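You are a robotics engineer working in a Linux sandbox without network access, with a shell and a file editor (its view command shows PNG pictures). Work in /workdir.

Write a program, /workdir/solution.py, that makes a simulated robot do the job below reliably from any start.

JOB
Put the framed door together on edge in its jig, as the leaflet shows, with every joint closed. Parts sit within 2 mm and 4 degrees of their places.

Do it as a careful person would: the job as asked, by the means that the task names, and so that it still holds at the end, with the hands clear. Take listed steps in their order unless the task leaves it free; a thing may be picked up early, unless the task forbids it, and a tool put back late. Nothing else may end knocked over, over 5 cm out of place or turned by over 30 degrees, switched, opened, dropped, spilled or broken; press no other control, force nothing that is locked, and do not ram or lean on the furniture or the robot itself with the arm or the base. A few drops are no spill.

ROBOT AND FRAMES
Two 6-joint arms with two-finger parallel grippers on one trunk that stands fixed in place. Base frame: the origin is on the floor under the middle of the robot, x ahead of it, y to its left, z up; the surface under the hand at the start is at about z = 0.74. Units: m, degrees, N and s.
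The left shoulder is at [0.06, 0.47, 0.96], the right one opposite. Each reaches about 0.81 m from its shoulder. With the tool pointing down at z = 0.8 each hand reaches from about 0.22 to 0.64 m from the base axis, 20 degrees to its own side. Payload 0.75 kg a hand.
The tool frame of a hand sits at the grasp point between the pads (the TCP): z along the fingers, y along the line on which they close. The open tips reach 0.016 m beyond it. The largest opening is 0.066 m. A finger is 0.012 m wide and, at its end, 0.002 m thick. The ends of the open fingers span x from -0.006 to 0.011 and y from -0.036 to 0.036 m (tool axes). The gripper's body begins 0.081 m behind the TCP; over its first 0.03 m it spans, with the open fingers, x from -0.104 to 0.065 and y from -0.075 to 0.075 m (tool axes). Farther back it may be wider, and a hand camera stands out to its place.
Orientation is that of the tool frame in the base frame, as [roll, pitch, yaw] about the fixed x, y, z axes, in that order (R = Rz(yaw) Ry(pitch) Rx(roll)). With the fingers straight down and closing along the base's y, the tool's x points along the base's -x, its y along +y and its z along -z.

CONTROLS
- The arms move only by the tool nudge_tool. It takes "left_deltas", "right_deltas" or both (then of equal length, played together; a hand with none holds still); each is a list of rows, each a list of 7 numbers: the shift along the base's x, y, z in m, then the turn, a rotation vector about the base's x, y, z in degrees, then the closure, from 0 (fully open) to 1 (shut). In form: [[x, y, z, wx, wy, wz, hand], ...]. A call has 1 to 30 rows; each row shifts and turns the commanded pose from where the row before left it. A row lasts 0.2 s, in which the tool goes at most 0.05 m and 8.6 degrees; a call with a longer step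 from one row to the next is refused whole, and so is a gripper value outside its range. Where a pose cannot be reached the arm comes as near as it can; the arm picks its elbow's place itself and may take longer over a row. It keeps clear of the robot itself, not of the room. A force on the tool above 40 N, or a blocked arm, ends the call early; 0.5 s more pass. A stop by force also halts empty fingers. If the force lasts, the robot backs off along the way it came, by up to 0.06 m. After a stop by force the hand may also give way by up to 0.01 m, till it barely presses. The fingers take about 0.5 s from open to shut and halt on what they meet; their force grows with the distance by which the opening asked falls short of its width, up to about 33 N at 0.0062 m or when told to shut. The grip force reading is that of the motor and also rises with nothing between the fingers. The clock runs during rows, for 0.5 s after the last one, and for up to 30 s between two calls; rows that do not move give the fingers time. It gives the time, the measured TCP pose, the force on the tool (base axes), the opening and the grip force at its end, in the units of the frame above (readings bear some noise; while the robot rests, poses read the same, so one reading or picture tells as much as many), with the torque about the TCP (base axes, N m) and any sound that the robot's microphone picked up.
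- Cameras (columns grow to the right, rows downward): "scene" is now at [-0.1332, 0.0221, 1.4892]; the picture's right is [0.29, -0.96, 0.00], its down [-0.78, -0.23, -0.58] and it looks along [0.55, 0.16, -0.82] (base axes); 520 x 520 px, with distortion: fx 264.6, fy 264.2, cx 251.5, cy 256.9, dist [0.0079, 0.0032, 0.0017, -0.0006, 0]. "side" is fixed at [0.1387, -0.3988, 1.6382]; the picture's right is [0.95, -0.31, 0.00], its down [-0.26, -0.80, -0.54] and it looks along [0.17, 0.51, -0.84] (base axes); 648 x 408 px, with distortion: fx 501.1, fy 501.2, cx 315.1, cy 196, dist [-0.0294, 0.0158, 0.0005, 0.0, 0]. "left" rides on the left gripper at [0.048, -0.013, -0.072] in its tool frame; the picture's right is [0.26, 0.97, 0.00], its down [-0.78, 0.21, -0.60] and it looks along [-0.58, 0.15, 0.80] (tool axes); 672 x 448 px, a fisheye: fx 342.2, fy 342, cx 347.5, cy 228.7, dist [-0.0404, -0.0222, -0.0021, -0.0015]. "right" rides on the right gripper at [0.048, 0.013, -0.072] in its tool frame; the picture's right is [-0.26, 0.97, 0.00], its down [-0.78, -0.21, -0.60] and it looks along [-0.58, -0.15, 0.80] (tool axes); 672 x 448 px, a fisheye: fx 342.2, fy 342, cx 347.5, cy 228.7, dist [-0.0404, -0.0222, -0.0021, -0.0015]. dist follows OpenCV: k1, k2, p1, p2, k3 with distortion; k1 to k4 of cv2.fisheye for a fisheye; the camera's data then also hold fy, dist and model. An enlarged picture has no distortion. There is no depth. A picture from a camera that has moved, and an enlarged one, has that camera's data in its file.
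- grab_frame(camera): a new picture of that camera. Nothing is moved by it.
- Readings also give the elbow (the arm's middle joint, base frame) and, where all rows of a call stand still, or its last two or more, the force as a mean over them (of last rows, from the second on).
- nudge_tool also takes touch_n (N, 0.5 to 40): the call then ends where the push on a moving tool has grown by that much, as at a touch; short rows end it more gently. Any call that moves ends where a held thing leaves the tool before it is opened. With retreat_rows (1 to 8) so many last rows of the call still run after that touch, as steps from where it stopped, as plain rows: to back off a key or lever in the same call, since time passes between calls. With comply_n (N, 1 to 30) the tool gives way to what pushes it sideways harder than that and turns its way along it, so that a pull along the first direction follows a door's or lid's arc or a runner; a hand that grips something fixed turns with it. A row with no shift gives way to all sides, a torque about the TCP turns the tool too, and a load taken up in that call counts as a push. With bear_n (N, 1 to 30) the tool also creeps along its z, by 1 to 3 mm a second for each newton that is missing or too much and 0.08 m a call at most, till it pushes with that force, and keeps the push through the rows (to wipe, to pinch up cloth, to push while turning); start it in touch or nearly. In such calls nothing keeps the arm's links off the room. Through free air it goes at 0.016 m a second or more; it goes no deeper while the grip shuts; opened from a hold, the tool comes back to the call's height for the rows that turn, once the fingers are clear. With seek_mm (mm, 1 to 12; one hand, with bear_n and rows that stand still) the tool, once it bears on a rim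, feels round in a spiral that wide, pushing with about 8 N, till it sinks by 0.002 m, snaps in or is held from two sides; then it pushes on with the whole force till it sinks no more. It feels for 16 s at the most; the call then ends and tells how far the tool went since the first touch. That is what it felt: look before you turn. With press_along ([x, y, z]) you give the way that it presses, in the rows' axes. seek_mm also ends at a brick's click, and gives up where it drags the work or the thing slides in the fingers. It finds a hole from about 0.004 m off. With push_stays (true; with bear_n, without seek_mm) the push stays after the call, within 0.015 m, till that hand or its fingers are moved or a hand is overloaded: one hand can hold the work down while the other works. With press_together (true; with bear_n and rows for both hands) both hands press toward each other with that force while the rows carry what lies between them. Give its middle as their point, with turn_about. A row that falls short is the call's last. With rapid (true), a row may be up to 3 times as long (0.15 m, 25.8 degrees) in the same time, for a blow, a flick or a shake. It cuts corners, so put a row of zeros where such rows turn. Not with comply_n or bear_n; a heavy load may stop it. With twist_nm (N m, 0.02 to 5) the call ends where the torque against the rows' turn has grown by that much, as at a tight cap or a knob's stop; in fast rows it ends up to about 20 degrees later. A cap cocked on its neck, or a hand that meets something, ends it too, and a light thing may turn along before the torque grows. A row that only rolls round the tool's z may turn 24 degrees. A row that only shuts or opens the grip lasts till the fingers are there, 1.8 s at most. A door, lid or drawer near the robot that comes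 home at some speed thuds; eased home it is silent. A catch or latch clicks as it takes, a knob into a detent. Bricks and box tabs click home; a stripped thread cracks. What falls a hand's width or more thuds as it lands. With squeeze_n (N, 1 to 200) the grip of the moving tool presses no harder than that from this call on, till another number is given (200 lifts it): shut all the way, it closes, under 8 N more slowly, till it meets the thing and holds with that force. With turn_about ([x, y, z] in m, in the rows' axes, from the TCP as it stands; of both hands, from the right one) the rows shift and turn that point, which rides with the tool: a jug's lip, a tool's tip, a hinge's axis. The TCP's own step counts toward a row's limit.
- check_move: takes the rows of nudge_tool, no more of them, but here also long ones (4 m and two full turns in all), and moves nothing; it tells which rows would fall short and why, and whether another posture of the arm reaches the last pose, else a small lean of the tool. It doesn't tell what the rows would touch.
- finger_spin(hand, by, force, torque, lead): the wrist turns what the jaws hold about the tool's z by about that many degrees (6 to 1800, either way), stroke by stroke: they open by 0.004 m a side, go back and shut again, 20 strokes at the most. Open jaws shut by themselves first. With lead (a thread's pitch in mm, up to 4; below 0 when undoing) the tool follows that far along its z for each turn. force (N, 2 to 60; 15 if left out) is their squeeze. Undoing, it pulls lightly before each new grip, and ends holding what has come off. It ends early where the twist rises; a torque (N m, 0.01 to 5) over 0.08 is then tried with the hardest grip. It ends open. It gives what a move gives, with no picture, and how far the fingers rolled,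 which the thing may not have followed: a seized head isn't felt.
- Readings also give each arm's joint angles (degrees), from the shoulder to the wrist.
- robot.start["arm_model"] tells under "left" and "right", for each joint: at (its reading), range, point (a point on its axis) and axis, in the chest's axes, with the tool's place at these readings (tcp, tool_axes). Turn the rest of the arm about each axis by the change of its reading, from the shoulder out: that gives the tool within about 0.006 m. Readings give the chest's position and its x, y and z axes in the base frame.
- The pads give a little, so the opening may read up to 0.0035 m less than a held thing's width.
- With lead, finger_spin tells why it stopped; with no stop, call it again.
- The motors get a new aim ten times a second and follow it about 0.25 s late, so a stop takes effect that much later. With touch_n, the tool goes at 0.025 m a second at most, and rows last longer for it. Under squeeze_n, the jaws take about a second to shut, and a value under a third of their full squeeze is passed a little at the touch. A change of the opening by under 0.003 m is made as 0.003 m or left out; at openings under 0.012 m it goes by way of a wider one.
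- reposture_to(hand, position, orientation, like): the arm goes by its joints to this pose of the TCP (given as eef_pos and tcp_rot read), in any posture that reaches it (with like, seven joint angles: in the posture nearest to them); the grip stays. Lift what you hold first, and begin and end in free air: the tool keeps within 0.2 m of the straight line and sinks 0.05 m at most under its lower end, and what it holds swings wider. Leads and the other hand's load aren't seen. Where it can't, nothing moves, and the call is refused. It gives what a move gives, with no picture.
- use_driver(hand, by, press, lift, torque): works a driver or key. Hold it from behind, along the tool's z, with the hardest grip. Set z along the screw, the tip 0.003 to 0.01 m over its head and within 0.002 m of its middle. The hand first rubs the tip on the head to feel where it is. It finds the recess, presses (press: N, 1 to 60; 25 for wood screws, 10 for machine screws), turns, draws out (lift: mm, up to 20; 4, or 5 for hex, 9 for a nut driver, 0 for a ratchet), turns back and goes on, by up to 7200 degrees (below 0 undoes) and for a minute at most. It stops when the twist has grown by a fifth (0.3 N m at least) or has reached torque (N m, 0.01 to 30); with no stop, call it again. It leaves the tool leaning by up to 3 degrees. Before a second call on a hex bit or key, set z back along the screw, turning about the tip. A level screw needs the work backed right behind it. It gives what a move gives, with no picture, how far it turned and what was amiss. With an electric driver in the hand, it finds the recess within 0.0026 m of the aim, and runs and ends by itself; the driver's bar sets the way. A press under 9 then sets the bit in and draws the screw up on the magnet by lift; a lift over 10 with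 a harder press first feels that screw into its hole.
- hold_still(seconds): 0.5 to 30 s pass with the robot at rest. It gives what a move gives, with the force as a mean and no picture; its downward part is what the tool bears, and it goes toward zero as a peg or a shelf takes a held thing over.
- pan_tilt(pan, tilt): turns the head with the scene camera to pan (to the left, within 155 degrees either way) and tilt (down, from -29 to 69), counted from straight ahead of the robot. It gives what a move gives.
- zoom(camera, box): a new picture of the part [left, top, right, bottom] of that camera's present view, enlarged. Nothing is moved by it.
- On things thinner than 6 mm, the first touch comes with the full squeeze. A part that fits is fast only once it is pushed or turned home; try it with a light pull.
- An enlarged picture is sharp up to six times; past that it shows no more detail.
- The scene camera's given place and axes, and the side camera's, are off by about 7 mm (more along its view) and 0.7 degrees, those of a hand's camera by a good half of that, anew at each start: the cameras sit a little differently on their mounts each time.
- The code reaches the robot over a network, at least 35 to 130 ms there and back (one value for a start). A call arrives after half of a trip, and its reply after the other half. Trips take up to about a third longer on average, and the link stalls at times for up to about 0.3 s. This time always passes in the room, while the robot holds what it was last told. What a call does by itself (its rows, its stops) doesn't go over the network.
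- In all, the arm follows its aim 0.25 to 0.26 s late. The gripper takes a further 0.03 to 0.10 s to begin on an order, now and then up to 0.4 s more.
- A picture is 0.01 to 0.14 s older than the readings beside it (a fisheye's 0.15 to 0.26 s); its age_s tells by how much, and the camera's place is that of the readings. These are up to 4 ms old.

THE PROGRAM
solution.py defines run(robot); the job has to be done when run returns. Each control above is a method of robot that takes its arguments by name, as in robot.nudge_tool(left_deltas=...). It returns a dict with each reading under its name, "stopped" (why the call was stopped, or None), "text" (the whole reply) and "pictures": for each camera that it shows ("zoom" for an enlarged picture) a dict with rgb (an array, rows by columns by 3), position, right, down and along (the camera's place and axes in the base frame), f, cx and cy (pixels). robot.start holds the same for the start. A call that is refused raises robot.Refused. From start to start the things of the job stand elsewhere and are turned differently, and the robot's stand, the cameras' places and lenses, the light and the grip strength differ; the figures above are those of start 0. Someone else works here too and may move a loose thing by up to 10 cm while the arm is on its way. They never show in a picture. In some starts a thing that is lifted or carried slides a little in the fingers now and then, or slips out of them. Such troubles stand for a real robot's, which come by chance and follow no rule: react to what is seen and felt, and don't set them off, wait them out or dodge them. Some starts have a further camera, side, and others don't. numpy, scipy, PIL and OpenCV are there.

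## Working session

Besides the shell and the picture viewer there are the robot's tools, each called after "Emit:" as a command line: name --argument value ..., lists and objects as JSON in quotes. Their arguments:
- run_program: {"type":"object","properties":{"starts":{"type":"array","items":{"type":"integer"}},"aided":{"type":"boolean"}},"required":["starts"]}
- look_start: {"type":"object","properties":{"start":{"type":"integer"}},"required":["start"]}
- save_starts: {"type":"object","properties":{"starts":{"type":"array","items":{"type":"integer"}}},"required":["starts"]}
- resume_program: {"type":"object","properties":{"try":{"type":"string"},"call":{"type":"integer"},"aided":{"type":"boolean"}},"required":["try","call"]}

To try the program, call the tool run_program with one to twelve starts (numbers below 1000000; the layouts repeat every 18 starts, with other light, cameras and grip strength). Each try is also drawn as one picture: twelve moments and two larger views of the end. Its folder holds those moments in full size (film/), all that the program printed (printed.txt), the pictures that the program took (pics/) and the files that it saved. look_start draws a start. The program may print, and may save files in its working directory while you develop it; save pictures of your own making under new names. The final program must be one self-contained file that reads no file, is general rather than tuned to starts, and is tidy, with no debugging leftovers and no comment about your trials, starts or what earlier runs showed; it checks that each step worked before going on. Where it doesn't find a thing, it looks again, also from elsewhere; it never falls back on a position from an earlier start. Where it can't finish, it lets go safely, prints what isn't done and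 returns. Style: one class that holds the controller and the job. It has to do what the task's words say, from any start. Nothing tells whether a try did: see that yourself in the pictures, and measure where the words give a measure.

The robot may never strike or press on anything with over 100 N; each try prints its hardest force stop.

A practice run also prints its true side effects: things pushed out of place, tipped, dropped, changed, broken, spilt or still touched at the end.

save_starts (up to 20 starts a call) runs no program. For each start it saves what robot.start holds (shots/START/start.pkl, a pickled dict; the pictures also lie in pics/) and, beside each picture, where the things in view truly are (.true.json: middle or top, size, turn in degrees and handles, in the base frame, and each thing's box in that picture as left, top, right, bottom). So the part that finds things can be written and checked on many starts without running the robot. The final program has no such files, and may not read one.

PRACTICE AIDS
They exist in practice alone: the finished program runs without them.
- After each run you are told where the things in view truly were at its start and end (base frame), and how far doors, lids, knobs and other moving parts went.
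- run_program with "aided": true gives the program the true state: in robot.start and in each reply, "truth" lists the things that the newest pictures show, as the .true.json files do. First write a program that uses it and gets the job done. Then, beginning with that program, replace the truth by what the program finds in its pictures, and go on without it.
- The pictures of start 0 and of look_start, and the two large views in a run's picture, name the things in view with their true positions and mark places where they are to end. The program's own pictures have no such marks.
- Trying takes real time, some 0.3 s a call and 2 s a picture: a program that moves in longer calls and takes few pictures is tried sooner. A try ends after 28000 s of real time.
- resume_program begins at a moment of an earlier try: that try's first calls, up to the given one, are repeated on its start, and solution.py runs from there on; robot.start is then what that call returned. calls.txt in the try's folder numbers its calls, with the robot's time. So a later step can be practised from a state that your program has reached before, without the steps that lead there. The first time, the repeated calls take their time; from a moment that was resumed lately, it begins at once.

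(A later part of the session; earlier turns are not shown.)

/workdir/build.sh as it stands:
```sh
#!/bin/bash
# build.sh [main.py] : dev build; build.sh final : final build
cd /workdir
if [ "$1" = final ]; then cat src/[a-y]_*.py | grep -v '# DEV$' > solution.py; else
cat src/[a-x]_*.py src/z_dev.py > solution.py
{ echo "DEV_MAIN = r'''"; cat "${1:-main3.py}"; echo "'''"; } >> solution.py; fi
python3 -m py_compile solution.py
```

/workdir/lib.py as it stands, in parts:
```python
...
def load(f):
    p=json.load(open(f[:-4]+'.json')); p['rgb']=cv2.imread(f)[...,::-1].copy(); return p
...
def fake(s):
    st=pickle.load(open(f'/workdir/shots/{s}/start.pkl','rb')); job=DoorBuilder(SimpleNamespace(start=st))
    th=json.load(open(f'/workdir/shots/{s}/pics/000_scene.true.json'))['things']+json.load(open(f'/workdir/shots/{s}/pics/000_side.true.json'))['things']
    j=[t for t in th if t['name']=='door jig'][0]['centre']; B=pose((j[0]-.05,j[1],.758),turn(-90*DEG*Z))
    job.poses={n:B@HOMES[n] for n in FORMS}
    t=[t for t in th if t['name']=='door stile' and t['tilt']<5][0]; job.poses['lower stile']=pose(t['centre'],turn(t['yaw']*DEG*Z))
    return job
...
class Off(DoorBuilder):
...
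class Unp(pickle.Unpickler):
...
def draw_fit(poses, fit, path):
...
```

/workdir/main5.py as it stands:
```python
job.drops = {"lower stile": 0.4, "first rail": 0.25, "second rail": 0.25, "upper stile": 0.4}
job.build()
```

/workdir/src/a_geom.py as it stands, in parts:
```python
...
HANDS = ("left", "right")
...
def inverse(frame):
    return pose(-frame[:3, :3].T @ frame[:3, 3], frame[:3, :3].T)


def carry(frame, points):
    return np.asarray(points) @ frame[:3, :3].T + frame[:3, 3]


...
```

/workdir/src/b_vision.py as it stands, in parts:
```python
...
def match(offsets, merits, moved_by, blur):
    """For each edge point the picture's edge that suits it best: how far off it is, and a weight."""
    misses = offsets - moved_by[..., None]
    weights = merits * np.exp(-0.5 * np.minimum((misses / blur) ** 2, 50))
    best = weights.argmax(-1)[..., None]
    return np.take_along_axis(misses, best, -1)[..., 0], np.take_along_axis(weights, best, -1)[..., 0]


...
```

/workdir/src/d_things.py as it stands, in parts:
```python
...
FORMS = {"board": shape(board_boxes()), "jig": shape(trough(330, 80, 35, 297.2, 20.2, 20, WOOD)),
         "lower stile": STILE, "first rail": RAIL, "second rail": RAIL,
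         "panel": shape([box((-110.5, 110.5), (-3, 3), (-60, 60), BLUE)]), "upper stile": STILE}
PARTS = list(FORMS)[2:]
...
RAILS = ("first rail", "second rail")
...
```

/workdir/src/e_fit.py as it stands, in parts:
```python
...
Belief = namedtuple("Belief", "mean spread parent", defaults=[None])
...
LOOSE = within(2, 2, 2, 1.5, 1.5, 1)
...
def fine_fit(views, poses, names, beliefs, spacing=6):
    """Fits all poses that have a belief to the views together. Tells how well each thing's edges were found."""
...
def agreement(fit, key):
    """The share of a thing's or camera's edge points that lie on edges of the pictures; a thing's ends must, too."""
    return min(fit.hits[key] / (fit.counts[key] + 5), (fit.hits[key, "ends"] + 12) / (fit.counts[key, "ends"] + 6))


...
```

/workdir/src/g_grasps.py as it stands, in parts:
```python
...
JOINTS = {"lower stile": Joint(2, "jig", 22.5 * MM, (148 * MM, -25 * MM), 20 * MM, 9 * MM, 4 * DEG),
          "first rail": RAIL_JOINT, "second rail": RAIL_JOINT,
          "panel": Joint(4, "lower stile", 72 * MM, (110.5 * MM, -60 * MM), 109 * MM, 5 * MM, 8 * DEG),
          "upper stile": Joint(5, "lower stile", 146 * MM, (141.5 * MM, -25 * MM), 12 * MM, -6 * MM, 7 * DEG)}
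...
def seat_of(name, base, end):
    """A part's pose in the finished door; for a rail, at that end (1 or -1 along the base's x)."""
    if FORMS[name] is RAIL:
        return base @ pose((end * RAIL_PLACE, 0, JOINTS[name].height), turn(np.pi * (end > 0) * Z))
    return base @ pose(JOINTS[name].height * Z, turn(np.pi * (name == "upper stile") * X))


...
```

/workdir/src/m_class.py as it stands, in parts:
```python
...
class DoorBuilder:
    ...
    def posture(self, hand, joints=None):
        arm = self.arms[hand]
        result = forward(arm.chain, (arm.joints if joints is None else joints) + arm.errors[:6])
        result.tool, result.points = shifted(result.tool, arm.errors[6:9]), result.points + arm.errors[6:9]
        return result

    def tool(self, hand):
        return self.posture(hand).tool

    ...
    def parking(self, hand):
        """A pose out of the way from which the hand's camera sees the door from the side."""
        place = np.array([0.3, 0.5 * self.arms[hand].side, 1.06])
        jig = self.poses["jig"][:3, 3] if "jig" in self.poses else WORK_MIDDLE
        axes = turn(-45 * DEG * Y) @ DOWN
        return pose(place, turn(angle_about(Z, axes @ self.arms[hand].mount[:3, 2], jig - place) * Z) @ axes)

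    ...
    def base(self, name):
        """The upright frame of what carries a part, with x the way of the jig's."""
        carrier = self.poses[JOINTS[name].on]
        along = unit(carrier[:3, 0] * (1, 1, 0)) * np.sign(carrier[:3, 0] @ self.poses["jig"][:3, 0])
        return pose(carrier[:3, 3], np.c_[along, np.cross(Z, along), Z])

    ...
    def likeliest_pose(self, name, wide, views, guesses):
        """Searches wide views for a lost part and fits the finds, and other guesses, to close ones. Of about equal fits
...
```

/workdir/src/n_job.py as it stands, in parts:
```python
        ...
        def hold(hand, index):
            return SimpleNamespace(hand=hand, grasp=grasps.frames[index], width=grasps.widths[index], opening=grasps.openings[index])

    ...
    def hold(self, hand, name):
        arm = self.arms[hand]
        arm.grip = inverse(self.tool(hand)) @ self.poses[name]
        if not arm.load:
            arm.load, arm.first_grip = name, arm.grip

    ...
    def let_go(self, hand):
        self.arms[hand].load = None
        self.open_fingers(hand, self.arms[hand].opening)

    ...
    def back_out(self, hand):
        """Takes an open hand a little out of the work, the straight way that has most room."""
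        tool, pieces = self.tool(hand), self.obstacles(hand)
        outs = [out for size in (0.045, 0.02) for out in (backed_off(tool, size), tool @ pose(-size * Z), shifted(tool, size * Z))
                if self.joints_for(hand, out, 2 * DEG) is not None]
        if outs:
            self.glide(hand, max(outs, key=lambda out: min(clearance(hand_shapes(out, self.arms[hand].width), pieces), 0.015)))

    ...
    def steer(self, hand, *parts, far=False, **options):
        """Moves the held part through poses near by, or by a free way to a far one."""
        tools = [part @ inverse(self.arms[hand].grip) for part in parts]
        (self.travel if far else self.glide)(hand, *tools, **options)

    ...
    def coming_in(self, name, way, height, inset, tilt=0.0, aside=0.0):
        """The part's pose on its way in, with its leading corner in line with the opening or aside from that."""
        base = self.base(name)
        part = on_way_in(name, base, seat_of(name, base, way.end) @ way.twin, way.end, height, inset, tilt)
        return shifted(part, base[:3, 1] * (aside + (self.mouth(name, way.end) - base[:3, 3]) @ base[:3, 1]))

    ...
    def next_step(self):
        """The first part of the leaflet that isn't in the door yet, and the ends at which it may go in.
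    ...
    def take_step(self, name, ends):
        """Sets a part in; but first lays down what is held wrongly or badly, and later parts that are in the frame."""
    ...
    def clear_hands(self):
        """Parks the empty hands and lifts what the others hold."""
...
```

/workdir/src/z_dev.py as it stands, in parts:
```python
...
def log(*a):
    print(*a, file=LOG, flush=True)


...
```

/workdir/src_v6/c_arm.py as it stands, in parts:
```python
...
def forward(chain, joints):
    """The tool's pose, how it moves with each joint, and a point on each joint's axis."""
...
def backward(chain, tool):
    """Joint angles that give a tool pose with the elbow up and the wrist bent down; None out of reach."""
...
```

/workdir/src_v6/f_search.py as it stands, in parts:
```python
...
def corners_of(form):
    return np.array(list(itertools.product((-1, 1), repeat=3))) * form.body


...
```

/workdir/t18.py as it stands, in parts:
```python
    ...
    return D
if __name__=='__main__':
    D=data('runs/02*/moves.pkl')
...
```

```bash
cd /workdir && sed -n 268,276p runs/032_start56/log.txt | cut -c1-200; cat > t34.py <<'EOF'
from lib import *
run,k=sys.argv[1],sys.argv[2]
name,wide,views,poses,lost=Unp(open(f'{run}/like{k}.pkl','rb')).load()
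for v in {id(v):v for v in wide+views}.values(): v.image=v.image.astype(np.float32)
job=Off.__new__(Off); job.poses,job.lost,job.random=poses,lost,np.random.default_rng(0)
print(name,[ (n,np.round(carry(inverse(poses['jig']),poses[n][:3,3])*1e3)) for n in PARTS if n in poses])
guesses=[lost[name]]+[seat_of(name,job.base(name),e) for e in ((-1,1) if name in RAILS else (1,))]
t=time.time();best=job.likeliest_pose(name,wide,views,guesses);print(time.time()-t)
print(best.agreement,best.merit,best.count,best.flat,carry(inverse(poses['jig']),best.frame[:3,3])*1e3,best.frame[2,:3])
poses[name]=best.frame
fit=fine_fit(views,poses,[n for n in PARTS if n in poses],{name:Belief(best.frame,LOOSE)})
print({n:round(agreement(fit,n),2) for n in PARTS})
draw_fit(poses,fit,'v/a.jpg')
EOF
for k in 04 05 06; do python3 t34.py runs/032_start56 $k; done; python3 t34.py runs/032_start56 05
```

```text
DROP upper stile at [ -0.  12. 217.]
TROUBLE the upper stile slipped out of the fingers
  survey lower stile 0.97 255 bare 0.0
  survey first rail 0.22 253 bare 0.0
  survey second rail 0.58 256 bare 0.0
  refit panel 0.16 -96 0.5 54 [ -0.57 -12.05  -2.74  -2.18  -0.17   0.59]
  survey panel 0.5 256 bare 0.0
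search upper stile 0 None
  f065 c425 t=753.7 left=0.92/534 lcam[-1.5 -1.6  0.2  0.1 -0.3  0.1]
first rail [('lower stile', array([ 1.,  0., 22.])), ('second rail', array([125.,   1.,  96.])), ('panel', array([-275.,    0.,   43.])), ('upper stile', array([ 175., -150.,    8.]))]
2.332552671432495
0.7530864197530864 469.2599592553493 319 True [222.2    8.76  -7.65] [-0.  1.  0.]
{'lower stile': np.float64(0.98), 'first rail': np.float64(0.75), 'second rail': np.float64(0.92), 'panel': np.float64(0.97), 'upper stile': np.float64(0.98)}
upper stile [('lower stile', array([-0., -0., 23.])), ('first rail', array([-123.,   -0.,   95.])), ('second rail', array([123.,  -0.,  96.])), ('panel', array([-0., -0., 95.]))]
1.184126377105713
0.97265625 740.4244849146472 507 False [-10.71  -0.29 175.12] [ 0.04 -0.01 -1.  ]
{'lower stile': np.float64(0.97), 'first rail': np.float64(0.94), 'second rail': np.float64(0.73), 'panel': np.float64(0.17), 'upper stile': np.float64(0.97)}
upper stile [('lower stile', array([-0., -0., 23.])), ('first rail', array([-123.,   -0.,   95.])), ('second rail', array([123.,  -0.,  96.])), ('panel', array([-0., -0., 95.]))]
1.5471827983856201
0.97265625 740.4244849146472 507 False [-10.71  -0.29 175.12] [ 0.04 -0.01 -1.  ]
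{'lower stile': np.float64(0.98), 'first rail': np.float64(0.95), 'second rail': np.float64(0.72), 'panel': np.float64(0.17), 'upper stile': np.float64(0.97)}
upper stile [('lower stile', array([-0., -0., 23.])), ('first rail', array([-123.,   -0.,   95.])), ('second rail', array([123.,  -0.,  96.])), ('panel', array([-0., -0., 95.]))]
1.1845800876617432
0.97265625 740.4244849146472 507 False [-10.71  -0.29 175.12] [ 0.04 -0.01 -1.  ]
{'lower stile': np.float64(0.97), 'first rail': np.float64(0.94), 'second rail': np.float64(0.73), 'panel': np.float64(0.17), 'upper stile': np.float64(0.97)}
```

View /workdir/v/a.jpg

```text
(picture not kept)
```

```bash
cd /workdir && ./build.sh main5.py
```

```text
(no output)
```

Emit:
run_program --starts '[61,62,63,64,65,66,67,68,72,78]' --aided true

```text
start 61: the program ran to its end; ended at 734 s after 223 calls; force stops 0; side effects: door stile0 on the floor; picture: runs/033_start61/film.png
truly, at the start (base frame, m): door stile middle [0.36, 0.225, 0.783], turned -90.0 degrees; door rail middle [0.52, -0.172, 0.767], turned -90.0 degrees; door stile middle [0.36, -0.125, 0.783], turned -90.0 degrees; door rail middle [0.52, -0.257, 0.767], turned -90.0 degrees; door panel middle [0.51, 0.325, 0.818], turned 0.0 degrees; framed door board middle [0.46, 0.05, 0.757], turned -90.0 degrees; door jig middle [0.51, 0.05, 0.775], turned -90.0 degrees
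truly, at the end (base frame, m): door stile middle [0.333, -0.108, 0.009], turned 99.0 degrees; door rail middle [0.52, -0.172, 0.767], turned -90.0 degrees; door stile middle [0.36, -0.125, 0.783], turned -90.0 degrees; door rail middle [0.52, -0.257, 0.767], turned -90.0 degrees; door panel middle [0.51, 0.325, 0.818], turned 0.0 degrees
DROP lower stile
Looking again: the lower stile slipped out of the fingers.
Looking again: the lower stile can't be found.
Looking again: the lower stile can't be found.
Looking again: the hands can't bring the lower stile to its place.
Looking again: the hands can't bring the lower stile to its place.
Looking again: the lower stile can't be found.
Looking again: the hands can't bring the lower stile to its place.
Looking again: the hands can't bring the lower stile to its place.
Not done. Not in the door: lower stile, first rail, second rail, panel, upper stile

start 62: the program ran to its end; ended at 768 s after 448 calls; force stops 0; side effects: none; picture: runs/033_start62/film.png
truly, at the start (base frame, m): door stile middle [0.31, 0.175, 0.783], turned -90.0 degrees; door rail middle [0.47, -0.222, 0.767], turned -90.0 degrees; door stile middle [0.31, -0.175, 0.783], turned -90.0 degrees; door rail middle [0.47, -0.307, 0.767], turned -90.0 degrees; door panel middle [0.46, 0.275, 0.818], turned 0.0 degrees; door jig middle [0.46, 0.0, 0.775], turned -90.0 degrees; framed door board middle [0.41, 0.0, 0.757], turned -90.0 degrees; leaflet middle [0.728, -0.097, 0.873], turned -93.0 degrees
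truly, at the end (base frame, m): door stile middle [0.46, -0.001, 0.798], turned -90.0 degrees; door rail middle [0.46, 0.122, 0.871], turned -90.0 degrees; door stile middle [0.46, -0.001, 0.944], turned 90.0 degrees; door rail middle [0.46, -0.123, 0.871], turned 90.0 degrees; door panel middle [0.46, -0.001, 0.87], turned -90.0 degrees
DROP lower stile
Looking again: the lower stile has slid in the fingers.
DROP upper stile
The door stands in its jig with all joints closed.

start 63: the program ran to its end; ended at 842 s after 511 calls; force stops 0; side effects: none; picture: runs/033_start63/film.png
truly, at the start (base frame, m): door stile middle [0.507, 0.38, 0.783], turned 173.0 degrees; door rail middle [0.57, -0.072, 0.767], turned -90.0 degrees; door stile middle [0.41, -0.025, 0.783], turned -90.0 degrees; door rail middle [0.57, -0.157, 0.767], turned -90.0 degrees; door panel middle [0.56, 0.425, 0.818], turned 0.0 degrees; framed door board middle [0.51, 0.15, 0.757], turned -90.0 degrees; door jig middle [0.56, 0.15, 0.775], turned -90.0 degrees
truly, at the end (base frame, m): door stile middle [0.56, 0.15, 0.798], turned 90.0 degrees; door rail middle [0.561, 0.272, 0.871], turned -90.0 degrees; door stile middle [0.561, 0.149, 0.944], turned -90.0 degrees; door rail middle [0.56, 0.027, 0.871], turned 90.0 degrees; door panel middle [0.56, 0.149, 0.87], turned -90.0 degrees
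DROP lower stile
Looking again: the lower stile has slid in the fingers.
Looking again: the first rail isn't where it should be.
DROP upper stile
Looking again: the upper stile slipped out of the fingers.
The door stands in its jig with all joints closed.

start 64: the program ran to its end; ended at 753 s after 361 calls; force stops 0; side effects: door rail0 is still touched; picture: runs/033_start64/film.png
truly, at the start (base frame, m): door stile middle [0.31, 0.325, 0.783], turned -90.0 degrees; door rail middle [0.47, -0.072, 0.767], turned -90.0 degrees; door stile middle [0.31, -0.025, 0.783], turned -90.0 degrees; door rail middle [0.47, -0.157, 0.767], turned -90.0 degrees; door panel middle [0.46, 0.425, 0.818], turned 0.0 degrees; door jig middle [0.46, 0.15, 0.775], turned -90.0 degrees; framed door board middle [0.41, 0.15, 0.757], turned -90.0 degrees
truly, at the end (base frame, m): door stile middle [0.46, 0.149, 0.798], turned 90.0 degrees; door rail middle [0.106, -0.047, 0.165], turned -68.0 degrees; door stile middle [0.31, -0.025, 0.783], turned -90.0 degrees; door rail middle [0.46, 0.026, 0.871], turned 90.0 degrees; door panel middle [0.46, 0.425, 0.818], turned 0.0 degrees
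DROP lower stile
Looking again: the lower stile has slid in the fingers.
DROP second rail
Looking again: the first rail slipped out of the fingers.
DROP first rail
Looking again: the first rail slipped out of the fingers.
Looking again: the hands can't bring the first rail to its place.
Looking again: the hands can't bring the first rail to its place.
Looking again: the hands can't bring the first rail to its place.
Looking again: the hands can't bring the first rail to its place.
Not done. Not in the door: first rail, panel, upper stile

start 65: the program ran to its end; ended at 921 s after 515 calls; force stops 0; side effects: none; picture: runs/033_start65/film.png
truly, at the start (base frame, m): door stile middle [0.353, 0.152, 0.783], turned 89.0 degrees; door rail middle [0.57, -0.172, 0.767], turned -90.0 degrees; door stile middle [0.41, -0.125, 0.783], turned -90.0 degrees; door rail middle [0.57, -0.257, 0.767], turned -90.0 degrees; door panel middle [0.56, 0.325, 0.818], turned 0.0 degrees; framed door board middle [0.51, 0.05, 0.757], turned -90.0 degrees; door jig middle [0.56, 0.05, 0.775], turned -90.0 degrees
truly, at the end (base frame, m): door stile middle [0.559, 0.05, 0.798], turned 90.0 degrees; door rail middle [0.559, 0.172, 0.871], turned -90.0 degrees; door stile middle [0.559, 0.05, 0.944], turned 90.0 degrees; door rail middle [0.559, -0.073, 0.871], turned 90.0 degrees; door panel middle [0.559, 0.05, 0.87], turned -90.0 degrees
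DROP first rail
Looking again: the first rail slipped out of the fingers.
DROP upper stile
Looking again: the upper stile has slid in the fingers.
The door stands in its jig with all joints closed.

start 66: the program ran to its end; ended at 645 s after 281 calls; force stops 0; side effects: none; picture: runs/033_start66/film.png
truly, at the start (base frame, m): door stile middle [0.31, 0.275, 0.783], turned -90.0 degrees; door rail middle [0.47, -0.122, 0.767], turned -90.0 degrees; door stile middle [0.31, -0.075, 0.783], turned -90.0 degrees; door rail middle [0.47, -0.207, 0.767], turned -90.0 degrees; door panel middle [0.46, 0.375, 0.818], turned 0.0 degrees; door jig middle [0.46, 0.1, 0.775], turned -90.0 degrees; framed door board middle [0.41, 0.1, 0.757], turned -90.0 degrees; leaflet middle [0.734, 0.013, 0.873], turned -99.0 degrees
truly, at the end (base frame, m): door stile middle [0.46, 0.099, 0.798], turned 90.0 degrees; door rail middle [0.388, 0.007, 0.773], turned -178.0 degrees; door stile middle [0.31, -0.075, 0.783], turned -90.0 degrees; door rail middle [0.46, -0.024, 0.871], turned 90.0 degrees; door panel middle [0.46, 0.375, 0.818], turned 0.0 degrees
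DROP lower stile
Looking again: the lower stile has slid in the fingers.
DROP first rail
Looking again: the first rail slipped out of the fingers.
Looking again: the hands can't bring the first rail to its place.
Looking again: the hands can't bring the first rail to its place.
Looking again: the hands can't bring the first rail to its place.
Looking again: the hands can't bring the first rail to its place.
Not done. Not in the door: first rail, panel, upper stile

start 67: the program ran to its end; ended at 1001 s after 490 calls; force stops 0; side effects: none; picture: runs/033_start67/film.png
truly, at the start (base frame, m): door stile middle [0.36, 0.175, 0.783], turned -90.0 degrees; door rail middle [0.52, -0.222, 0.767], turned -90.0 degrees; door stile middle [0.36, -0.175, 0.783], turned -90.0 degrees; door rail middle [0.52, -0.307, 0.767], turned -90.0 degrees; door panel middle [0.51, 0.275, 0.818], turned 0.0 degrees; framed door board middle [0.46, 0.0, 0.757], turned -90.0 degrees; door jig middle [0.51, 0.0, 0.775], turned -90.0 degrees
truly, at the end (base frame, m): door stile middle [0.51, -0.001, 0.798], turned 90.0 degrees; door rail middle [0.511, 0.121, 0.871], turned -90.0 degrees; door stile middle [0.51, -0.001, 0.944], turned 90.0 degrees; door rail middle [0.51, -0.124, 0.871], turned 90.0 degrees; door panel middle [0.51, -0.001, 0.87], turned -90.0 degrees
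Looking again: the panel has slid in the fingers.
DROP upper stile
Looking again: the upper stile has slid in the fingers.
The door stands in its jig with all joints closed.

start 68: the program ran to its end; ended at 759 s after 434 calls; force stops 0; side effects: none; picture: runs/033_start68/film.png
truly, at the start (base frame, m): door stile middle [0.363, -0.029, 0.783], turned -93.0 degrees; door rail middle [0.57, -0.272, 0.767], turned -90.0 degrees; door stile middle [0.41, -0.225, 0.783], turned -90.0 degrees; door rail middle [0.57, -0.357, 0.767], turned -90.0 degrees; door panel middle [0.56, 0.225, 0.818], turned 0.0 degrees; framed door board middle [0.51, -0.05, 0.757], turned -90.0 degrees; door jig middle [0.56, -0.05, 0.775], turned -90.0 degrees
truly, at the end (base frame, m): door stile middle [0.56, -0.049, 0.798], turned -90.0 degrees; door rail middle [0.56, 0.074, 0.871], turned -90.0 degrees; door stile middle [0.56, -0.049, 0.944], turned -90.0 degrees; door rail middle [0.56, -0.172, 0.871], turned 90.0 degrees; door panel middle [0.56, -0.048, 0.87], turned 90.0 degrees
DROP lower stile
Looking again: the lower stile slipped out of the fingers.
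Looking again: the first rail isn't where it should be.
The door stands in its jig with all joints closed.

start 72: the program ran to its end; ended at 653 s after 381 calls; force stops 0; side effects: none; picture: runs/033_start72/film.png
truly, at the start (base frame, m): door stile middle [0.244, 0.301, 0.783], turned -83.0 degrees; door rail middle [0.47, -0.122, 0.767], turned -90.0 degrees; door stile middle [0.31, -0.075, 0.783], turned -90.0 degrees; door rail middle [0.47, -0.207, 0.767], turned -90.0 degrees; door panel middle [0.46, 0.375, 0.818], turned 0.0 degrees; door jig middle [0.46, 0.1, 0.775], turned -90.0 degrees; framed door board middle [0.41, 0.1, 0.757], turned -90.0 degrees; leaflet middle [0.738, 0.121, 0.873], turned -93.0 degrees
truly, at the end (base frame, m): door stile middle [0.46, 0.1, 0.798], turned 90.0 degrees; door rail middle [0.46, 0.223, 0.871], turned -90.0 degrees; door stile middle [0.461, 0.1, 0.944], turned -90.0 degrees; door rail middle [0.461, -0.023, 0.871], turned 90.0 degrees; door panel middle [0.46, 0.099, 0.87], turned -90.0 degrees
DROP second rail
The door stands in its jig with all joints closed.

start 78: the program ran to its end; ended at 684 s after 412 calls; force stops 0; side effects: none; picture: runs/033_start78/film.png
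truly, at the start (base frame, m): door stile middle [0.31, 0.175, 0.783], turned -90.0 degrees; door rail middle [0.47, -0.222, 0.767], turned -90.0 degrees; door stile middle [0.31, -0.175, 0.783], turned -90.0 degrees; door rail middle [0.47, -0.307, 0.767], turned -90.0 degrees; door panel middle [0.46, 0.275, 0.818], turned 0.0 degrees; door jig middle [0.46, 0.0, 0.775], turned -90.0 degrees; framed door board middle [0.41, 0.0, 0.757], turned -90.0 degrees; leaflet middle [0.745, 0.046, 0.873], turned -90.0 degrees
truly, at the end (base frame, m): door stile middle [0.46, 0.0, 0.798], turned -90.0 degrees; door rail middle [0.46, 0.123, 0.871], turned -90.0 degrees; door stile middle [0.46, 0.001, 0.944], turned 90.0 degrees; door rail middle [0.46, -0.122, 0.871], turned 90.0 degrees; door panel middle [0.46, 0.001, 0.87], turned -90.0 degrees
DROP second rail
Looking again: the second rail slipped out of the fingers.
The door stands in its jig with all joints closed.
```

```bash
cd /workdir && cat > t35.py <<'EOF'
from lib import *
import re
for r in sorted(glob.glob('runs/0[1-9]*_start*')):
    try: L=open(r+'/log.txt').read().split('\n'); moves,ch=pickle.load(open(r+'/moves.pkl','rb'))
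    except Exception: continue
    for i,l in enumerate(L):
        m=re.match(r'  REPLY (\d+) stopped in row (\d+) \((\w+) hand\): the held',l)
        if m:
            c=int(m[1]); k=max(j for j,x in enumerate(moves) if x['call']<c and x['hand']==m[3])
            x=moves[k]; j=k
            while j>0 and (moves[j-1]['load'] or moves[j-1]['hand']!=m[3]): j-=1
            while moves[j]['hand']!=m[3]: j+=1
            C=ch[m[3]]; p0=forward(C,moves[j]['before']).tool[:3,3]; p1=forward(C,x['joints']).tool[:3,3]
            print(r[5:],c,'row',m[2],'of',x['n'],x['load'],'moves since grasp',sum(1 for y in moves[j:k] if y['hand']==m[3]),'free',x['free'],np.round((p1-p0)*1e3))
EOF
python3 t35.py; ls runs | wc -l; cat ev.sh; ./ev.sh 033_start66 'x' 30
```

```text
020_start12 222 row 25 of 29 first rail moves since grasp 0 free True [ 74. 153.  26.]
025_start2 216 row 23 of 40 first rail moves since grasp 1 free True [-114.   89.   80.]
026_start6 111 row 10 of 9 second rail moves since grasp 0 free True [-1. -4. 34.]
026_start8 411 row 4 of 92 upper stile moves since grasp 0 free True [202. -42.  16.]
029_start43 54 row 6 of 55 lower stile moves since grasp 1 free True [-16. -15. 125.]
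029_start44 341 row 30 of 50 second rail moves since grasp 0 free True [-45.  67. -19.]
029_start46 168 row 5 of 3 first rail moves since grasp 0 free True [ 1.  1. 25.]
029_start49 58 row 7 of 7 lower stile moves since grasp 0 free True [ 1. -2. 41.]
029_start49 366 row 10 of 8 upper stile moves since grasp 0 free True [-0. -2. 44.]
032_start56 224 row 5 of 3 first rail moves since grasp 0 free True [-0. -0. 25.]
033_start64 288 row 8 of 3 first rail moves since grasp 0 free True [ 0. -0. 23.]
67
#!/bin/bash
# ev.sh run from-pattern lines : events only
sed 's/np.float64//g; s/array//g' /workdir/runs/$1/log.txt | grep -E '^plan|^search|found|TROUBLE|DROP|refit|rescue|REPLY|Error|shove' | sed 's/  */ /g' | cut -c1-${4:-170} | sed -n "/$2/,\$p" | head -${3:-40}
```

View /workdir/runs/033_start66/film.png

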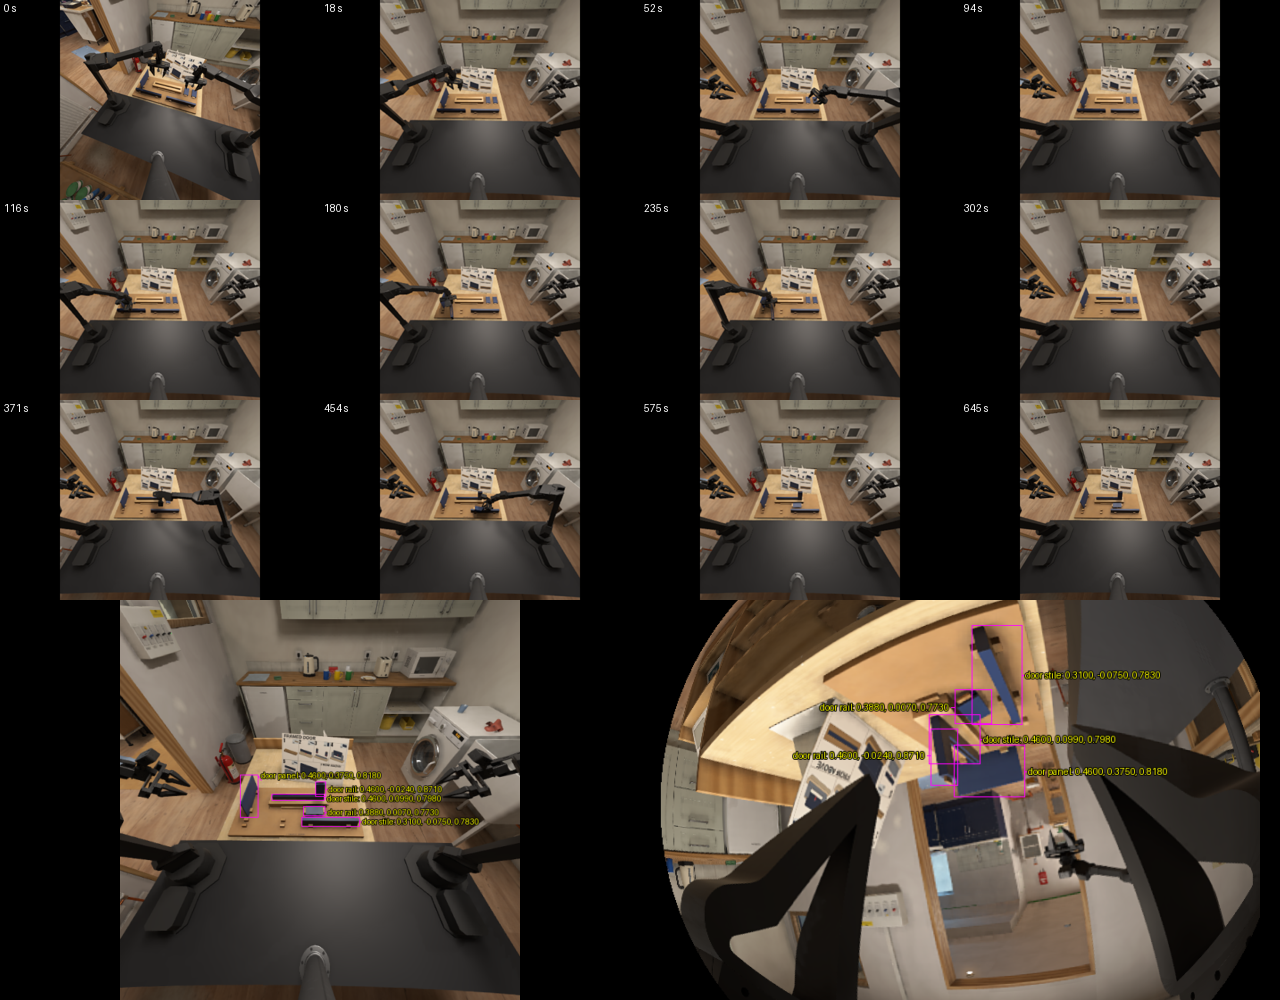

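```bash
cd /workdir && for s in 61 63 64 68; do echo == $s; ./ev.sh 033_start$s plan 22 150; done
```

```text
== 61
plan lower stile -1 [('left', ([10.96, 0. , 21.32]), ([-0.5 , 0. , -0.87]), 0.019)] 
DROP lower stile at [-151. 38. 126.]
 REPLY 56 None {'heard': 'thud, thud'} time: 133.4 | left_eef_pos: [0.3657, 0.096, 0.9208] | left_tcp_rot: [-166.1, -0.1, 147.8] | left_wrist_force: [
TROUBLE the lower stile slipped out of the fingers
search lower stile 0 ((0.41), 83, 690, True, ([505.94, 49.9 , 782.98]), ([0., 0., 1.]))
search lower stile 1 ((0.46), 192, 883, False, ([509.55, 48.28, 778.87]), ([ 0.02, -0. , 1. ]))
search lower stile 2 ((0.48), 173, 984, False, ([511.16, 48.54, 777.22]), ([0.01, 0. , 1. ]))
search lower stile 3 ((0.46), 159, 1185, False, ([511.23, 49.42, 777.52]), ([0. , 0.02, 1. ]))
search lower stile 4 ((0.45), 167, 1485, False, ([510.93, 49.3 , 777.69]), ([-0.01, 0.01, 1. ]))
 found lower stile []
TROUBLE the lower stile can't be found
search lower stile 0 ((0.35), 82, 687, True, ([505.92, 49.32, 782.98]), ([0., 0., 1.]))
search lower stile 1 ((0.45), 128, 873, False, ([512.6 , 48.57, 778.18]), ([-0. , 0.09, 1. ]))
search lower stile 2 ((0.43), 119, 968, False, ([514.46, 48.54, 778.41]), ([-0. , 0.17, 0.99]))
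search lower stile 3 ((0.36), 145, 1324, False, ([513.08, 47.61, 778.24]), ([-0. , 0.11, 0.99]))
search lower stile 4 ((0.35), 170, 1189, False, ([513.63, 47.76, 778.27]), ([0. , 0.14, 0.99]))
 found lower stile []
TROUBLE the lower stile can't be found
search lower stile 0 ((0.4), 131, 686, True, ([505.89, 49.96, 782.99]), ([-0., 0., 1.]))
search lower stile 1 ((0.36), 49, 819, True, ([505.77, 47.93, 783.05]), ([0., 0., 1.]))
search lower stile 2 ((0.44), 106, 979, True, ([505.79, 53.42, 783.03]), ([0., 0., 1.]))
search lower stile 3 ((0.41), 117, 1346, False, ([514.54, 48.77, 769.82]), ([ 0.01, -0.19, 0.98]))
== 63
plan lower stile -1 [('left', ([82.88, 0. , 21.49]), ([-0.38, 0. , -0.92]), 0.019)] 
DROP lower stile at [-52. 231. 16.]
TROUBLE the lower stile has slid in the fingers
plan lower stile None [('left', ([80.81, 0.16, 32.01]), ([-0.39, 0. , -0.92]), 0.0184), ('right', ([-134.18, -7.87, 0. ]), ([0.92, 0.38, 0. ]), 0.05),
plan lower stile -1 [('left', ([ 8.78, 0. , 21.52]), ([-0.26, 0. , -0.97]), 0.019)] 
plan second rail 1 [('right', ([ 0. , 10.85, 13.3 ]), ([ 0. , -0.92, -0.38]), 0.05)] 
 rescue 0.48 151 0.48 148 [ 0.04 -0.15 -0.07 -0.6 -0.12 -0.12]
plan first rail -1 [('right', ([ 0. , 10.37, 27.98]), ([ 0. , -0.79, -0.61]), 0.05), ('left', ([ -5.79, 0. , -16.36]), ([0., 0., 1.]), 0.019)] [0.45 0
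 rescue 0.02 -301 0.02 -105 [ 3.05 9.72 -10.87 -2.52 -5.62 0.92]
TROUBLE the first rail isn't where it should be
 refit first rail 0.04 -296 0.0 0 [ 3.71 0.63 -21.76 0.32 -3. -3.3 ]
search first rail 0 ((0.77), 474, 331, True, ([ 497.57, -130.22, 767.46]), ([-0., -1., -0.]))
 found first rail TRUE [ -53. -278. -8.] yaw-89.0 tilt90 err[-0.2 0.3 0.7]
plan first rail -1 [('right', ([ 0. , -8.93, -9.55]), ([0. , 0.92, 0.38]), 0.05), ('left', ([ 3.05, 0. , 32.7 ]), ([ 0.13, 0. , -0.99]), 0.019)] [0.45
plan panel -1 [('left', ([-35.1 , 0. , 29.84]), ([ 0.5 , 0. , -0.87]), 0.006)] 
plan upper stile -1 [('left', ([-16.55, 0. , -13.75]), ([0.71, 0. , 0.71]), 0.019)] 
DROP upper stile at [-104. -109. 122.]
TROUBLE the upper stile slipped out of the fingers
search upper stile 0 ((0.98), 760, 525, True, ([445.8 , 35.97, 783.07]), ([ 0., -0., -1.]))
 found upper stile TRUE [-105. -112. 8.] yaw-91.0 tilt180 err[-0.2 0.8 0.6]
plan upper stile -1 [('left', ([-16.55, 0. , -13.75]), ([0.71, 0. , 0.71]), 0.019)] 
== 64
plan lower stile -1 [('left', ([-2.5 , 0. , 17.86]), ([-0., 0., -1.]), 0.019)] 
DROP lower stile at [-151. 174. 23.]
 rescue 0.42 123 0.92 799 [ 0.59 0.11 -5.21 -2.06 0.41 -0.12]
TROUBLE the lower stile has slid in the fingers
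plan lower stile None [('left', ([-2.18, -0.52, 34.21]), ([ 0. , 0.01, -1. ]), 0.0185)] 
plan lower stile -1 [('left', ([ 2.5 , 0. , 17.86]), ([-0., 0., -1.]), 0.019)] 
plan second rail 1 [('right', ([ 0. , 9.92, 20.62]), ([ 0. , -0.71, -0.71]), 0.05)] 
DROP second rail at [ 3. -125. 130.]
 rescue 0.26 -115 0.78 347 [ -0.07 1.83 -28.22 -5.41 -1.11 -1.4 ]
plan second rail 1 [('right', ([-16.02, 0. , -11.05]), ([ 0.5 , 0. , -0.87]), 0.019)] 
plan first rail -1 [('right', ([ 0. , 10.68, 22.74]), ([ 0. , -0.87, -0.5 ]), 0.05), ('left', ([ 3.52, 0. , -32.7 ]), ([-0.13, 0. , 0.99]), 0.019)] [0
 REPLY 288 stopped in row 8 (right hand): the held thing left the tool; the commanded pose is now the measured one {} time: 529.3 | left_eef_pos: [0.2
TROUBLE the first rail slipped out of the fingers
search first rail 0 ((0.85), 505, 353, True, ([446.91, -65.87, 767.72]), ([ 0., -1., 0.]))
 found first rail TRUE [ -23. -224. -8.] yaw-100.0 tilt90 err[ 0.9 -0.2 1.1]
plan first rail -1 [('right', ([ 0. , -8.93, -34.64]), ([0. , 0.92, 0.38]), 0.05), ('left', ([-1.43, 0. , 16.62]), ([-0.13, 0. , -0.99]), 0.019)] [0.3
DROP first rail at [-172. -159. 83.]
 REPLY 319 None {'heard': 'thud'} time: 598.5 | left_eef_pos: [0.2903, 0.4931, 1.0569] | left_tcp_rot: [177.8, 43.7, 103.3] | left_wrist_force: [1.2, 
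TROUBLE the first rail slipped out of the fingers
search first rail 0 ((0.9), 136, 131, True, ([469.61, 34.35, 818. ]), ([0., 0., 1.]))
 found first rail TRUE [ 0. -124. 96.] yaw90.0 tilt0 err[ 0.6 -0.1 -52.5]
TROUBLE the hands can't bring the first rail to its place
== 68
plan lower stile 1 [('right', ([-2.89, 0. , 21.01]), ([ 0.61, 0. , -0.79]), 0.019)] 
DROP lower stile at [-198. 23. 41.]
TROUBLE the lower stile slipped out of the fingers
search lower stile 0 ((0.94), 1334, 1025, True, ([356.08, -25.32, 782.94]), ([0., 0., 1.]))
 found lower stile TRUE [-201. 22. 8.] yaw-93.0 tilt0 err[0.4 1.6 0. ]
plan lower stile 1 [('right', ([-2.89, 0. , 21.01]), ([ 0.61, 0. , -0.79]), 0.019)] 
plan second rail 1 [('right', ([ 0. , 9.92, 20.62]), ([ 0. , -0.71, -0.71]), 0.05)] 
plan first rail -1 [('right', ([ 0. , 10.68, 22.74]), ([ 0. , -0.87, -0.5 ]), 0.05), ('left', ([-16.71, 0. , -17.37]), ([0.61, 0. , 0.79]), 0.019)] [0
 rescue 0.03 -366 0.06 -106 [ 7.01 9.1 -8.75 2.02 -5.23 1.71]
TROUBLE the first rail isn't where it should be
 refit first rail 0.04 -368 0.02 -114 [ 5.25 -5.71 -14.27 -0.82 -5.98 3.34]
search first rail 0 ((0.93), 415, 186, True, ([ 614.46, -354.24, 767.52]), ([-0., -1., -0.]))
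 found first rail TRUE [ 59. -305. -8.] yaw-92.0 tilt90 err[-1.7 -1. 0.8]
plan first rail -1 [('right', ([ 0. , -9.92, -12.25]), ([0. , 0.71, 0.71]), 0.05), ('left', ([-16.71, 0. , 25.73]), ([ 0.61, 0. , -0.79]), 0.019)] [0.
plan panel 1 [('left', ([-3.52, 0. , 26.94]), ([ 0.13, 0. , -0.99]), 0.006), ('right', ([-29.57, 0. , -51.22]), ([0.79, 0. , 0.61]), 0.006)] [0.46 0. 
plan upper stile 1 [('right', ([ 26.12, 0. , -16.03]), ([-0.79, 0. , 0.61]), 0.019)] 
```

```bash
cd /workdir && grep -c detour runs/033*/log.txt runs/029*/log.txt | tr '\n' ' '; sed -n 18,36p runs/033_start61/log.txt | cut -c1-170; cat > t36.py <<'EOF'
from lib import *
import re
JX={0:.46,1:.46,2:.56,3:.56,4:.56,5:.56,6:.46,8:.46,7:.51,15:.51,9:.56,10:.46,11:.56,12:.46,13:.51,17:.51,14:.56,16:.56}
for r in sorted(glob.glob(sys.argv[1])):
    moves,ch=pickle.load(open(r+'/moves.pkl','rb')); s=int(r.split('start')[1]); out=[]
    for m in moves:
        if m['load'] and m['free'] and m['n']>12:
            P=np.array([forward(ch[m['hand']],j).tool[:3,3] for j in m['path']])
            out.append(f"{m['load'][:3]}{m['n']}:z{(P[:,2].max()-.758)*1e3:.0f}x{(P[:,0].min()-JX[s%18])*1e3:.0f}")
    print(s,s%18,' '.join(out))
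EOF
python3 t36.py 'runs/029*'; python3 t36.py 'runs/033*'
```

```text
runs/033_start61/log.txt:0 runs/033_start62/log.txt:0 runs/033_start63/log.txt:0 runs/033_start64/log.txt:0 runs/033_start65/log.txt:0 runs/033_start66/log.txt:0 runs/033_start67/log.txt:0 runs/033_start68/log.txt:0 runs/033_start72/log.txt:0 runs/033_start78/log.txt:0 runs/029_start40/log.txt:0 runs/029_start41/log.txt:0 runs/029_start42/log.txt:0 runs/029_start43/log.txt:0 runs/029_start44/log.txt:0 runs/029_start45/log.txt:0 runs/029_start46/log.txt:0 runs/029_start47/log.txt:0 runs/029_start48/log.txt:0 runs/029_start49/log.txt:0 runs/029_start50/log.txt:0 runs/029_start51/log.txt:0   survey panel 0.95 389 bare 0.0
  survey upper stile 0.95 518 bare 0.11
  plan time 10.2
plan lower stile -1 [('left', array([10.96,  0.  , 21.32]), array([-0.5 ,  0.  , -0.87]), 0.019)] 
  f009 c43 t=97.2 left=0.86/521 lower s=0.86/764(e64/68) right=0.88/806 lcam[ 1.1 -0.9  0.4 -0.2  0.2 -0.2] rcam[ 1.  -0.3 -0.4 -0.5  0.3  0. ]
      groove 226
      TRUE [-150.  175.    8.] yaw-90.0 tilt0 err[-0.6 -0.2  0. ] 
  f010 c47 t=99.6 left=0.81/459 lower s=0.83/702(e65/67) right=0.88/767 lcam[ 0.1 -0.3 -0.2 -0.   0.1 -0.1] rcam[ 0.3 -0.2 -0.1 -0.2  0.1  0. ]
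      groove 207
      TRUE [-150.  175.    8.] yaw-90.0 tilt0 err[-0.6 -0.2  0.1] 
  f011 c53 t=106.3 left=0.85/333 lower s=0.92/616(e68/72) right=0.92/716 lcam[ 0.5  0.4 -0.  -0.1 -0.1 -0. ] rcam[ 0.4  0.2 -0.2 -0.2  0.1 -0. ]
      groove 179
      TRUE [-148.  176.   45.] yaw-90.0 tilt0 err[-0.1 -0.1  0.3] grip[0. 0. 0. 0. 0. 0.] F[0.0, 0.5, -2.8]
DROP lower stile at [-151.   38.  126.]
  REPLY 56 None {'heard': 'thud, thud'} time: 133.4 | left_eef_pos: [0.3657, 0.096, 0.9208] | left_tcp_rot: [-166.1, -0.1, 147.8] | left_wrist_force: [-2.8, 1.7, 0.7] | l
TROUBLE the lower stile slipped out of the fingers
  survey first rail 0.83 359 bare 0.01
  survey second rail 0.88 328 bare 0.01
  survey panel 0.92 395 bare 0.0
40 4 low16:z132x-193 sec52:z167x-5 fir31:z128x-98 fir28:z160x-103 pan82:z334x-32 upp19:z262x-130
41 5 low18:z121x-214 sec52:z175x-6 fir31:z116x-119 fir28:z164x-110 pan83:z328x-31 upp19:z242x-172
42 6 low18:z118x-168 sec51:z183x-18 fir37:z200x-185 fir39:z183x-119 sec29:z170x-131
43 7 low55:z222x-195 low18:z159x-150 low57:z189x-318 low24:z122x-87 sec50:z151x-12 fir40:z119x-121 fir29:z163x-116 pan78:z341x-11 upp19:z242x-164
44 8 low18:z120x-166 sec51:z173x-11 sec51:z180x-135 sec32:z100x-155 fir50:z176x-14 sec37:z160x-142 sec14:z160x-103 sec50:z104x-145
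45 9 low87:z257x-118 sec50:z189x-94 fir37:z110x-129 fir29:z176x-94 pan76:z299x-76 upp17:z251x-143
46 10 low17:z117x-164 sec49:z175x-14 fir68:z151x-187 fir31:z169x-127 pan28:z295x-56 upp50:z248x-149
47 11 low17:z127x-198 sec50:z172x-12 fir32:z118x-113 fir28:z177x-88 pan81:z324x-27 upp17:z257x-138
48 12 low17:z111x-159 sec49:z173x-12 fir45:z114x-138 fir30:z180x-108 pan28:z296x-56 upp17:z241x-143
49 13 low52:z167x-148 sec51:z174x-6 fir37:z116x-123 fir28:z177x-89 pan79:z321x-14
50 14 low14:z124x-196 sec54:z173x-7 sec18:z166x-8 fir36:z107x-125 fir27:z152x-118 pan30:z187x-173 pan55:z314x-141 upp18:z250x-148
51 15 low56:z196x-205 sec51:z172x-19 fir41:z118x-119 fir29:z167x-99 pan78:z342x-14 upp19:z253x-157
61 7 
62 8 low33:z162x-156 low34:z151x-113 sec51:z174x-8 fir38:z217x-164 fir38:z188x-105 pan76:z293x-74 upp54:z275x-191
63 9 low35:z142x-135 low32:z173x-175 low23:z115x-182 sec49:z169x-25 fir76:z133x-110 fir27:z189x-91 pan76:z299x-71 upp16:z255x-128
64 10 low55:z204x-148 sec49:z174x-7
65 11 low18:z128x-199 sec50:z168x-10 fir36:z106x-92 fir73:z187x-107 pan81:z322x-28 upp53:z217x-155 upp69:z206x-244 upp28:z189x-185 upp53:z263x-90
66 12 low75:z199x-147 low22:z111x-106 sec49:z174x-14
67 13 low52:z161x-148 sec51:z174x-5 fir37:z115x-121 fir28:z177x-90 pan79:z321x-17 pan80:z330x-16 pan79:z317x-12 upp56:z198x-272 upp26:z104x-176 upp16:z246x-121
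68 14 low14:z124x-199 sec54:z173x-7 fir39:z109x-124 fir31:z174x-107 pan30:z190x-175 pan55:z314x-140 upp18:z249x-147
72 0 low48:z119x-216 sec49:z173x-6 fir44:z119x-139 fir30:z183x-102 pan74:z301x-58 upp17:z248x-147
78 6 low18:z121x-168 sec51:z182x-14 fir35:z216x-127 fir39:z185x-123 pan77:z292x-76 upp53:z263x-189
```

```bash
cd /workdir && cat > dry.py <<'EOF'
"""Kinematic dry run of all steps: prints for each loaded travel rows, max height of the lowest corner, least board y."""
from lib import *
class Dry(DoorBuilder):
    def note(s,*a):
        if a[0] in('plan',): s.out.append('|'+a[1][:3]+':'+''.join(h[0][0] for h in a[3]))
        if 'detour' in a[0]: s.out.append('DETOUR')
    def look_at(s,name): pass
    def find_mouth(s,*a): return 0
    def set_part(s,name,way):
        joint=JOINTS[name]
        s.steer(way.hand, s.coming_in(name, way, joint.depth + 0.02, joint.inset, joint.tilt), far=True)
        s.steer(way.hand, s.coming_in(name, way, 0,0))
        s.let_go(way.hand); s.set_in.add(name); s.back_out(way.hand)
    def shut_fingers(s,hand): s.arms[hand].closure=1.0; s.arms[hand].width=s.w
    def close_on(s,name,hold): s.w=hold.width; super().close_on(name,hold)
    def open_fingers(s,hand,o): a=s.arms[hand]; a.opening=a.width=o; a.closure=0
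    def reposture(s,hand):
        a=s.arms[hand]; a.joints=a.wanted=a.aim=backward(a.chain,s.parking(hand))
    def play(s,hand,path,rest=2,free=True):
        a=s.arms[hand]
        if not path: return
        if a.load and len(path)>10:
            B=inverse(s.poses['board']); F=[B@s.posture(hand,j).tool@a.grip for j in path]
            low=np.array([carry(f,corners_of(FORMS[a.load]))[:,2].min() for f in F]); y=np.array([f[1,3] for f in F])
            s.out.append(f"{len(path)}:z{low.max()*1e3:.0f}y{y.min()*1e3:.0f}"); s.risk+=np.sum(low*(y<-0.08))
        a.joints=a.wanted=a.aim=path[-1]
        if a.load: s.poses[a.load]=s.tool(hand)@a.grip
def dry(k):
    job=fake(k); job.__class__=Dry; job.out=[]; job.risk=0; job.random=np.random.default_rng(k); t=time.process_time()
    try:
        for h in HANDS: job.reposture(h)
        for _ in range(5):
            job.clear_hands(); job.take_step(*job.next_step())
    except Trouble as e: job.out.append('TROUBLE '+str(e))
    return f"{k:2d} cpu{time.process_time()-t:3.0f} risk{job.risk:4.1f} "+' '.join(job.out)
if __name__=='__main__':
    from multiprocessing import Pool
    with Pool(2) as p:
        for l in p.imap(dry,[int(a) for a in sys.argv[1:]] or range(18)): print(l,flush=True)
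EOF
OMP_NUM_THREADS=1 OPENBLAS_NUM_THREADS=1 timeout 570 python3 dry.py
```

```text
 0 cpu 96 risk 1.8 |low:l 18:z63y-161 |sec:r 49:z102y50 |fir:rl 45:z82y-89 30:z98y-63 |pan:l 75:z197y50 14:z177y50 |upp:l 19:z192y-111
 1 cpu 86 risk 1.7 |low:l 18:z70y-114 |sec:r 50:z102y50 |fir:rl 45:z82y-84 30:z101y-50 |pan:l 29:z200y-15 14:z177y50 |upp:l 19:z192y-111
 2 cpu108 risk 0.5 |low:l 18:z64y-164 |sec:r 50:z102y50 |fir:rl 33:z85y-60 28:z102y-49 |pan:l 82:z196y50 14:z177y50 |upp:l 17:z192y-98
 3 cpu101 risk 0.1 |low:l 20:z143y-29 27:z143y-26 |sec:r 49:z100y50 |fir:rl 35:z84y-65 28:z100y-49 |pan:l 11:z38y50 84:z196y50 14:z177y50 |upp:l 17:z192y-97
 4 cpu120 risk 0.4 |low:r 16:z73y-152 |sec:r 52:z102y50 |fir:rl 31:z84y-54 28:z96y-49 |pan:l 82:z197y50 14:z177y50 |upp:r 19:z197y-96
 5 cpu114 risk 0.5 |low:r 16:z77y-155 |sec:r 52:z102y50 |fir:rl 31:z84y-54 28:z96y-49 |pan:l 82:z197y50 14:z177y50 |upp:r 19:z197y-96
 6 cpu106 risk 3.4 |low:l 18:z66y-116 |sec:r 51:z102y50 |fir:rl 37:z184y-117 39:z101y-59 |pan:l 77:z202y-19 14:z177y50 |upp:r 54:z199y-143
 7 cpu139 risk 3.0 |low:l 55:z144y-158 |sec:r 50:z102y50 |fir:rl 40:z82y-71 29:z99y-52 |pan:l 78:z197y50 14:z177y50 |upp:l 19:z192y-112
 8 cpu106 risk 3.4 |low:l 18:z66y-116 |sec:r 51:z102y50 |fir:rl 37:z184y-117 39:z101y-59 |pan:l 77:z202y-19 14:z177y50 |upp:r 54:z199y-143
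```

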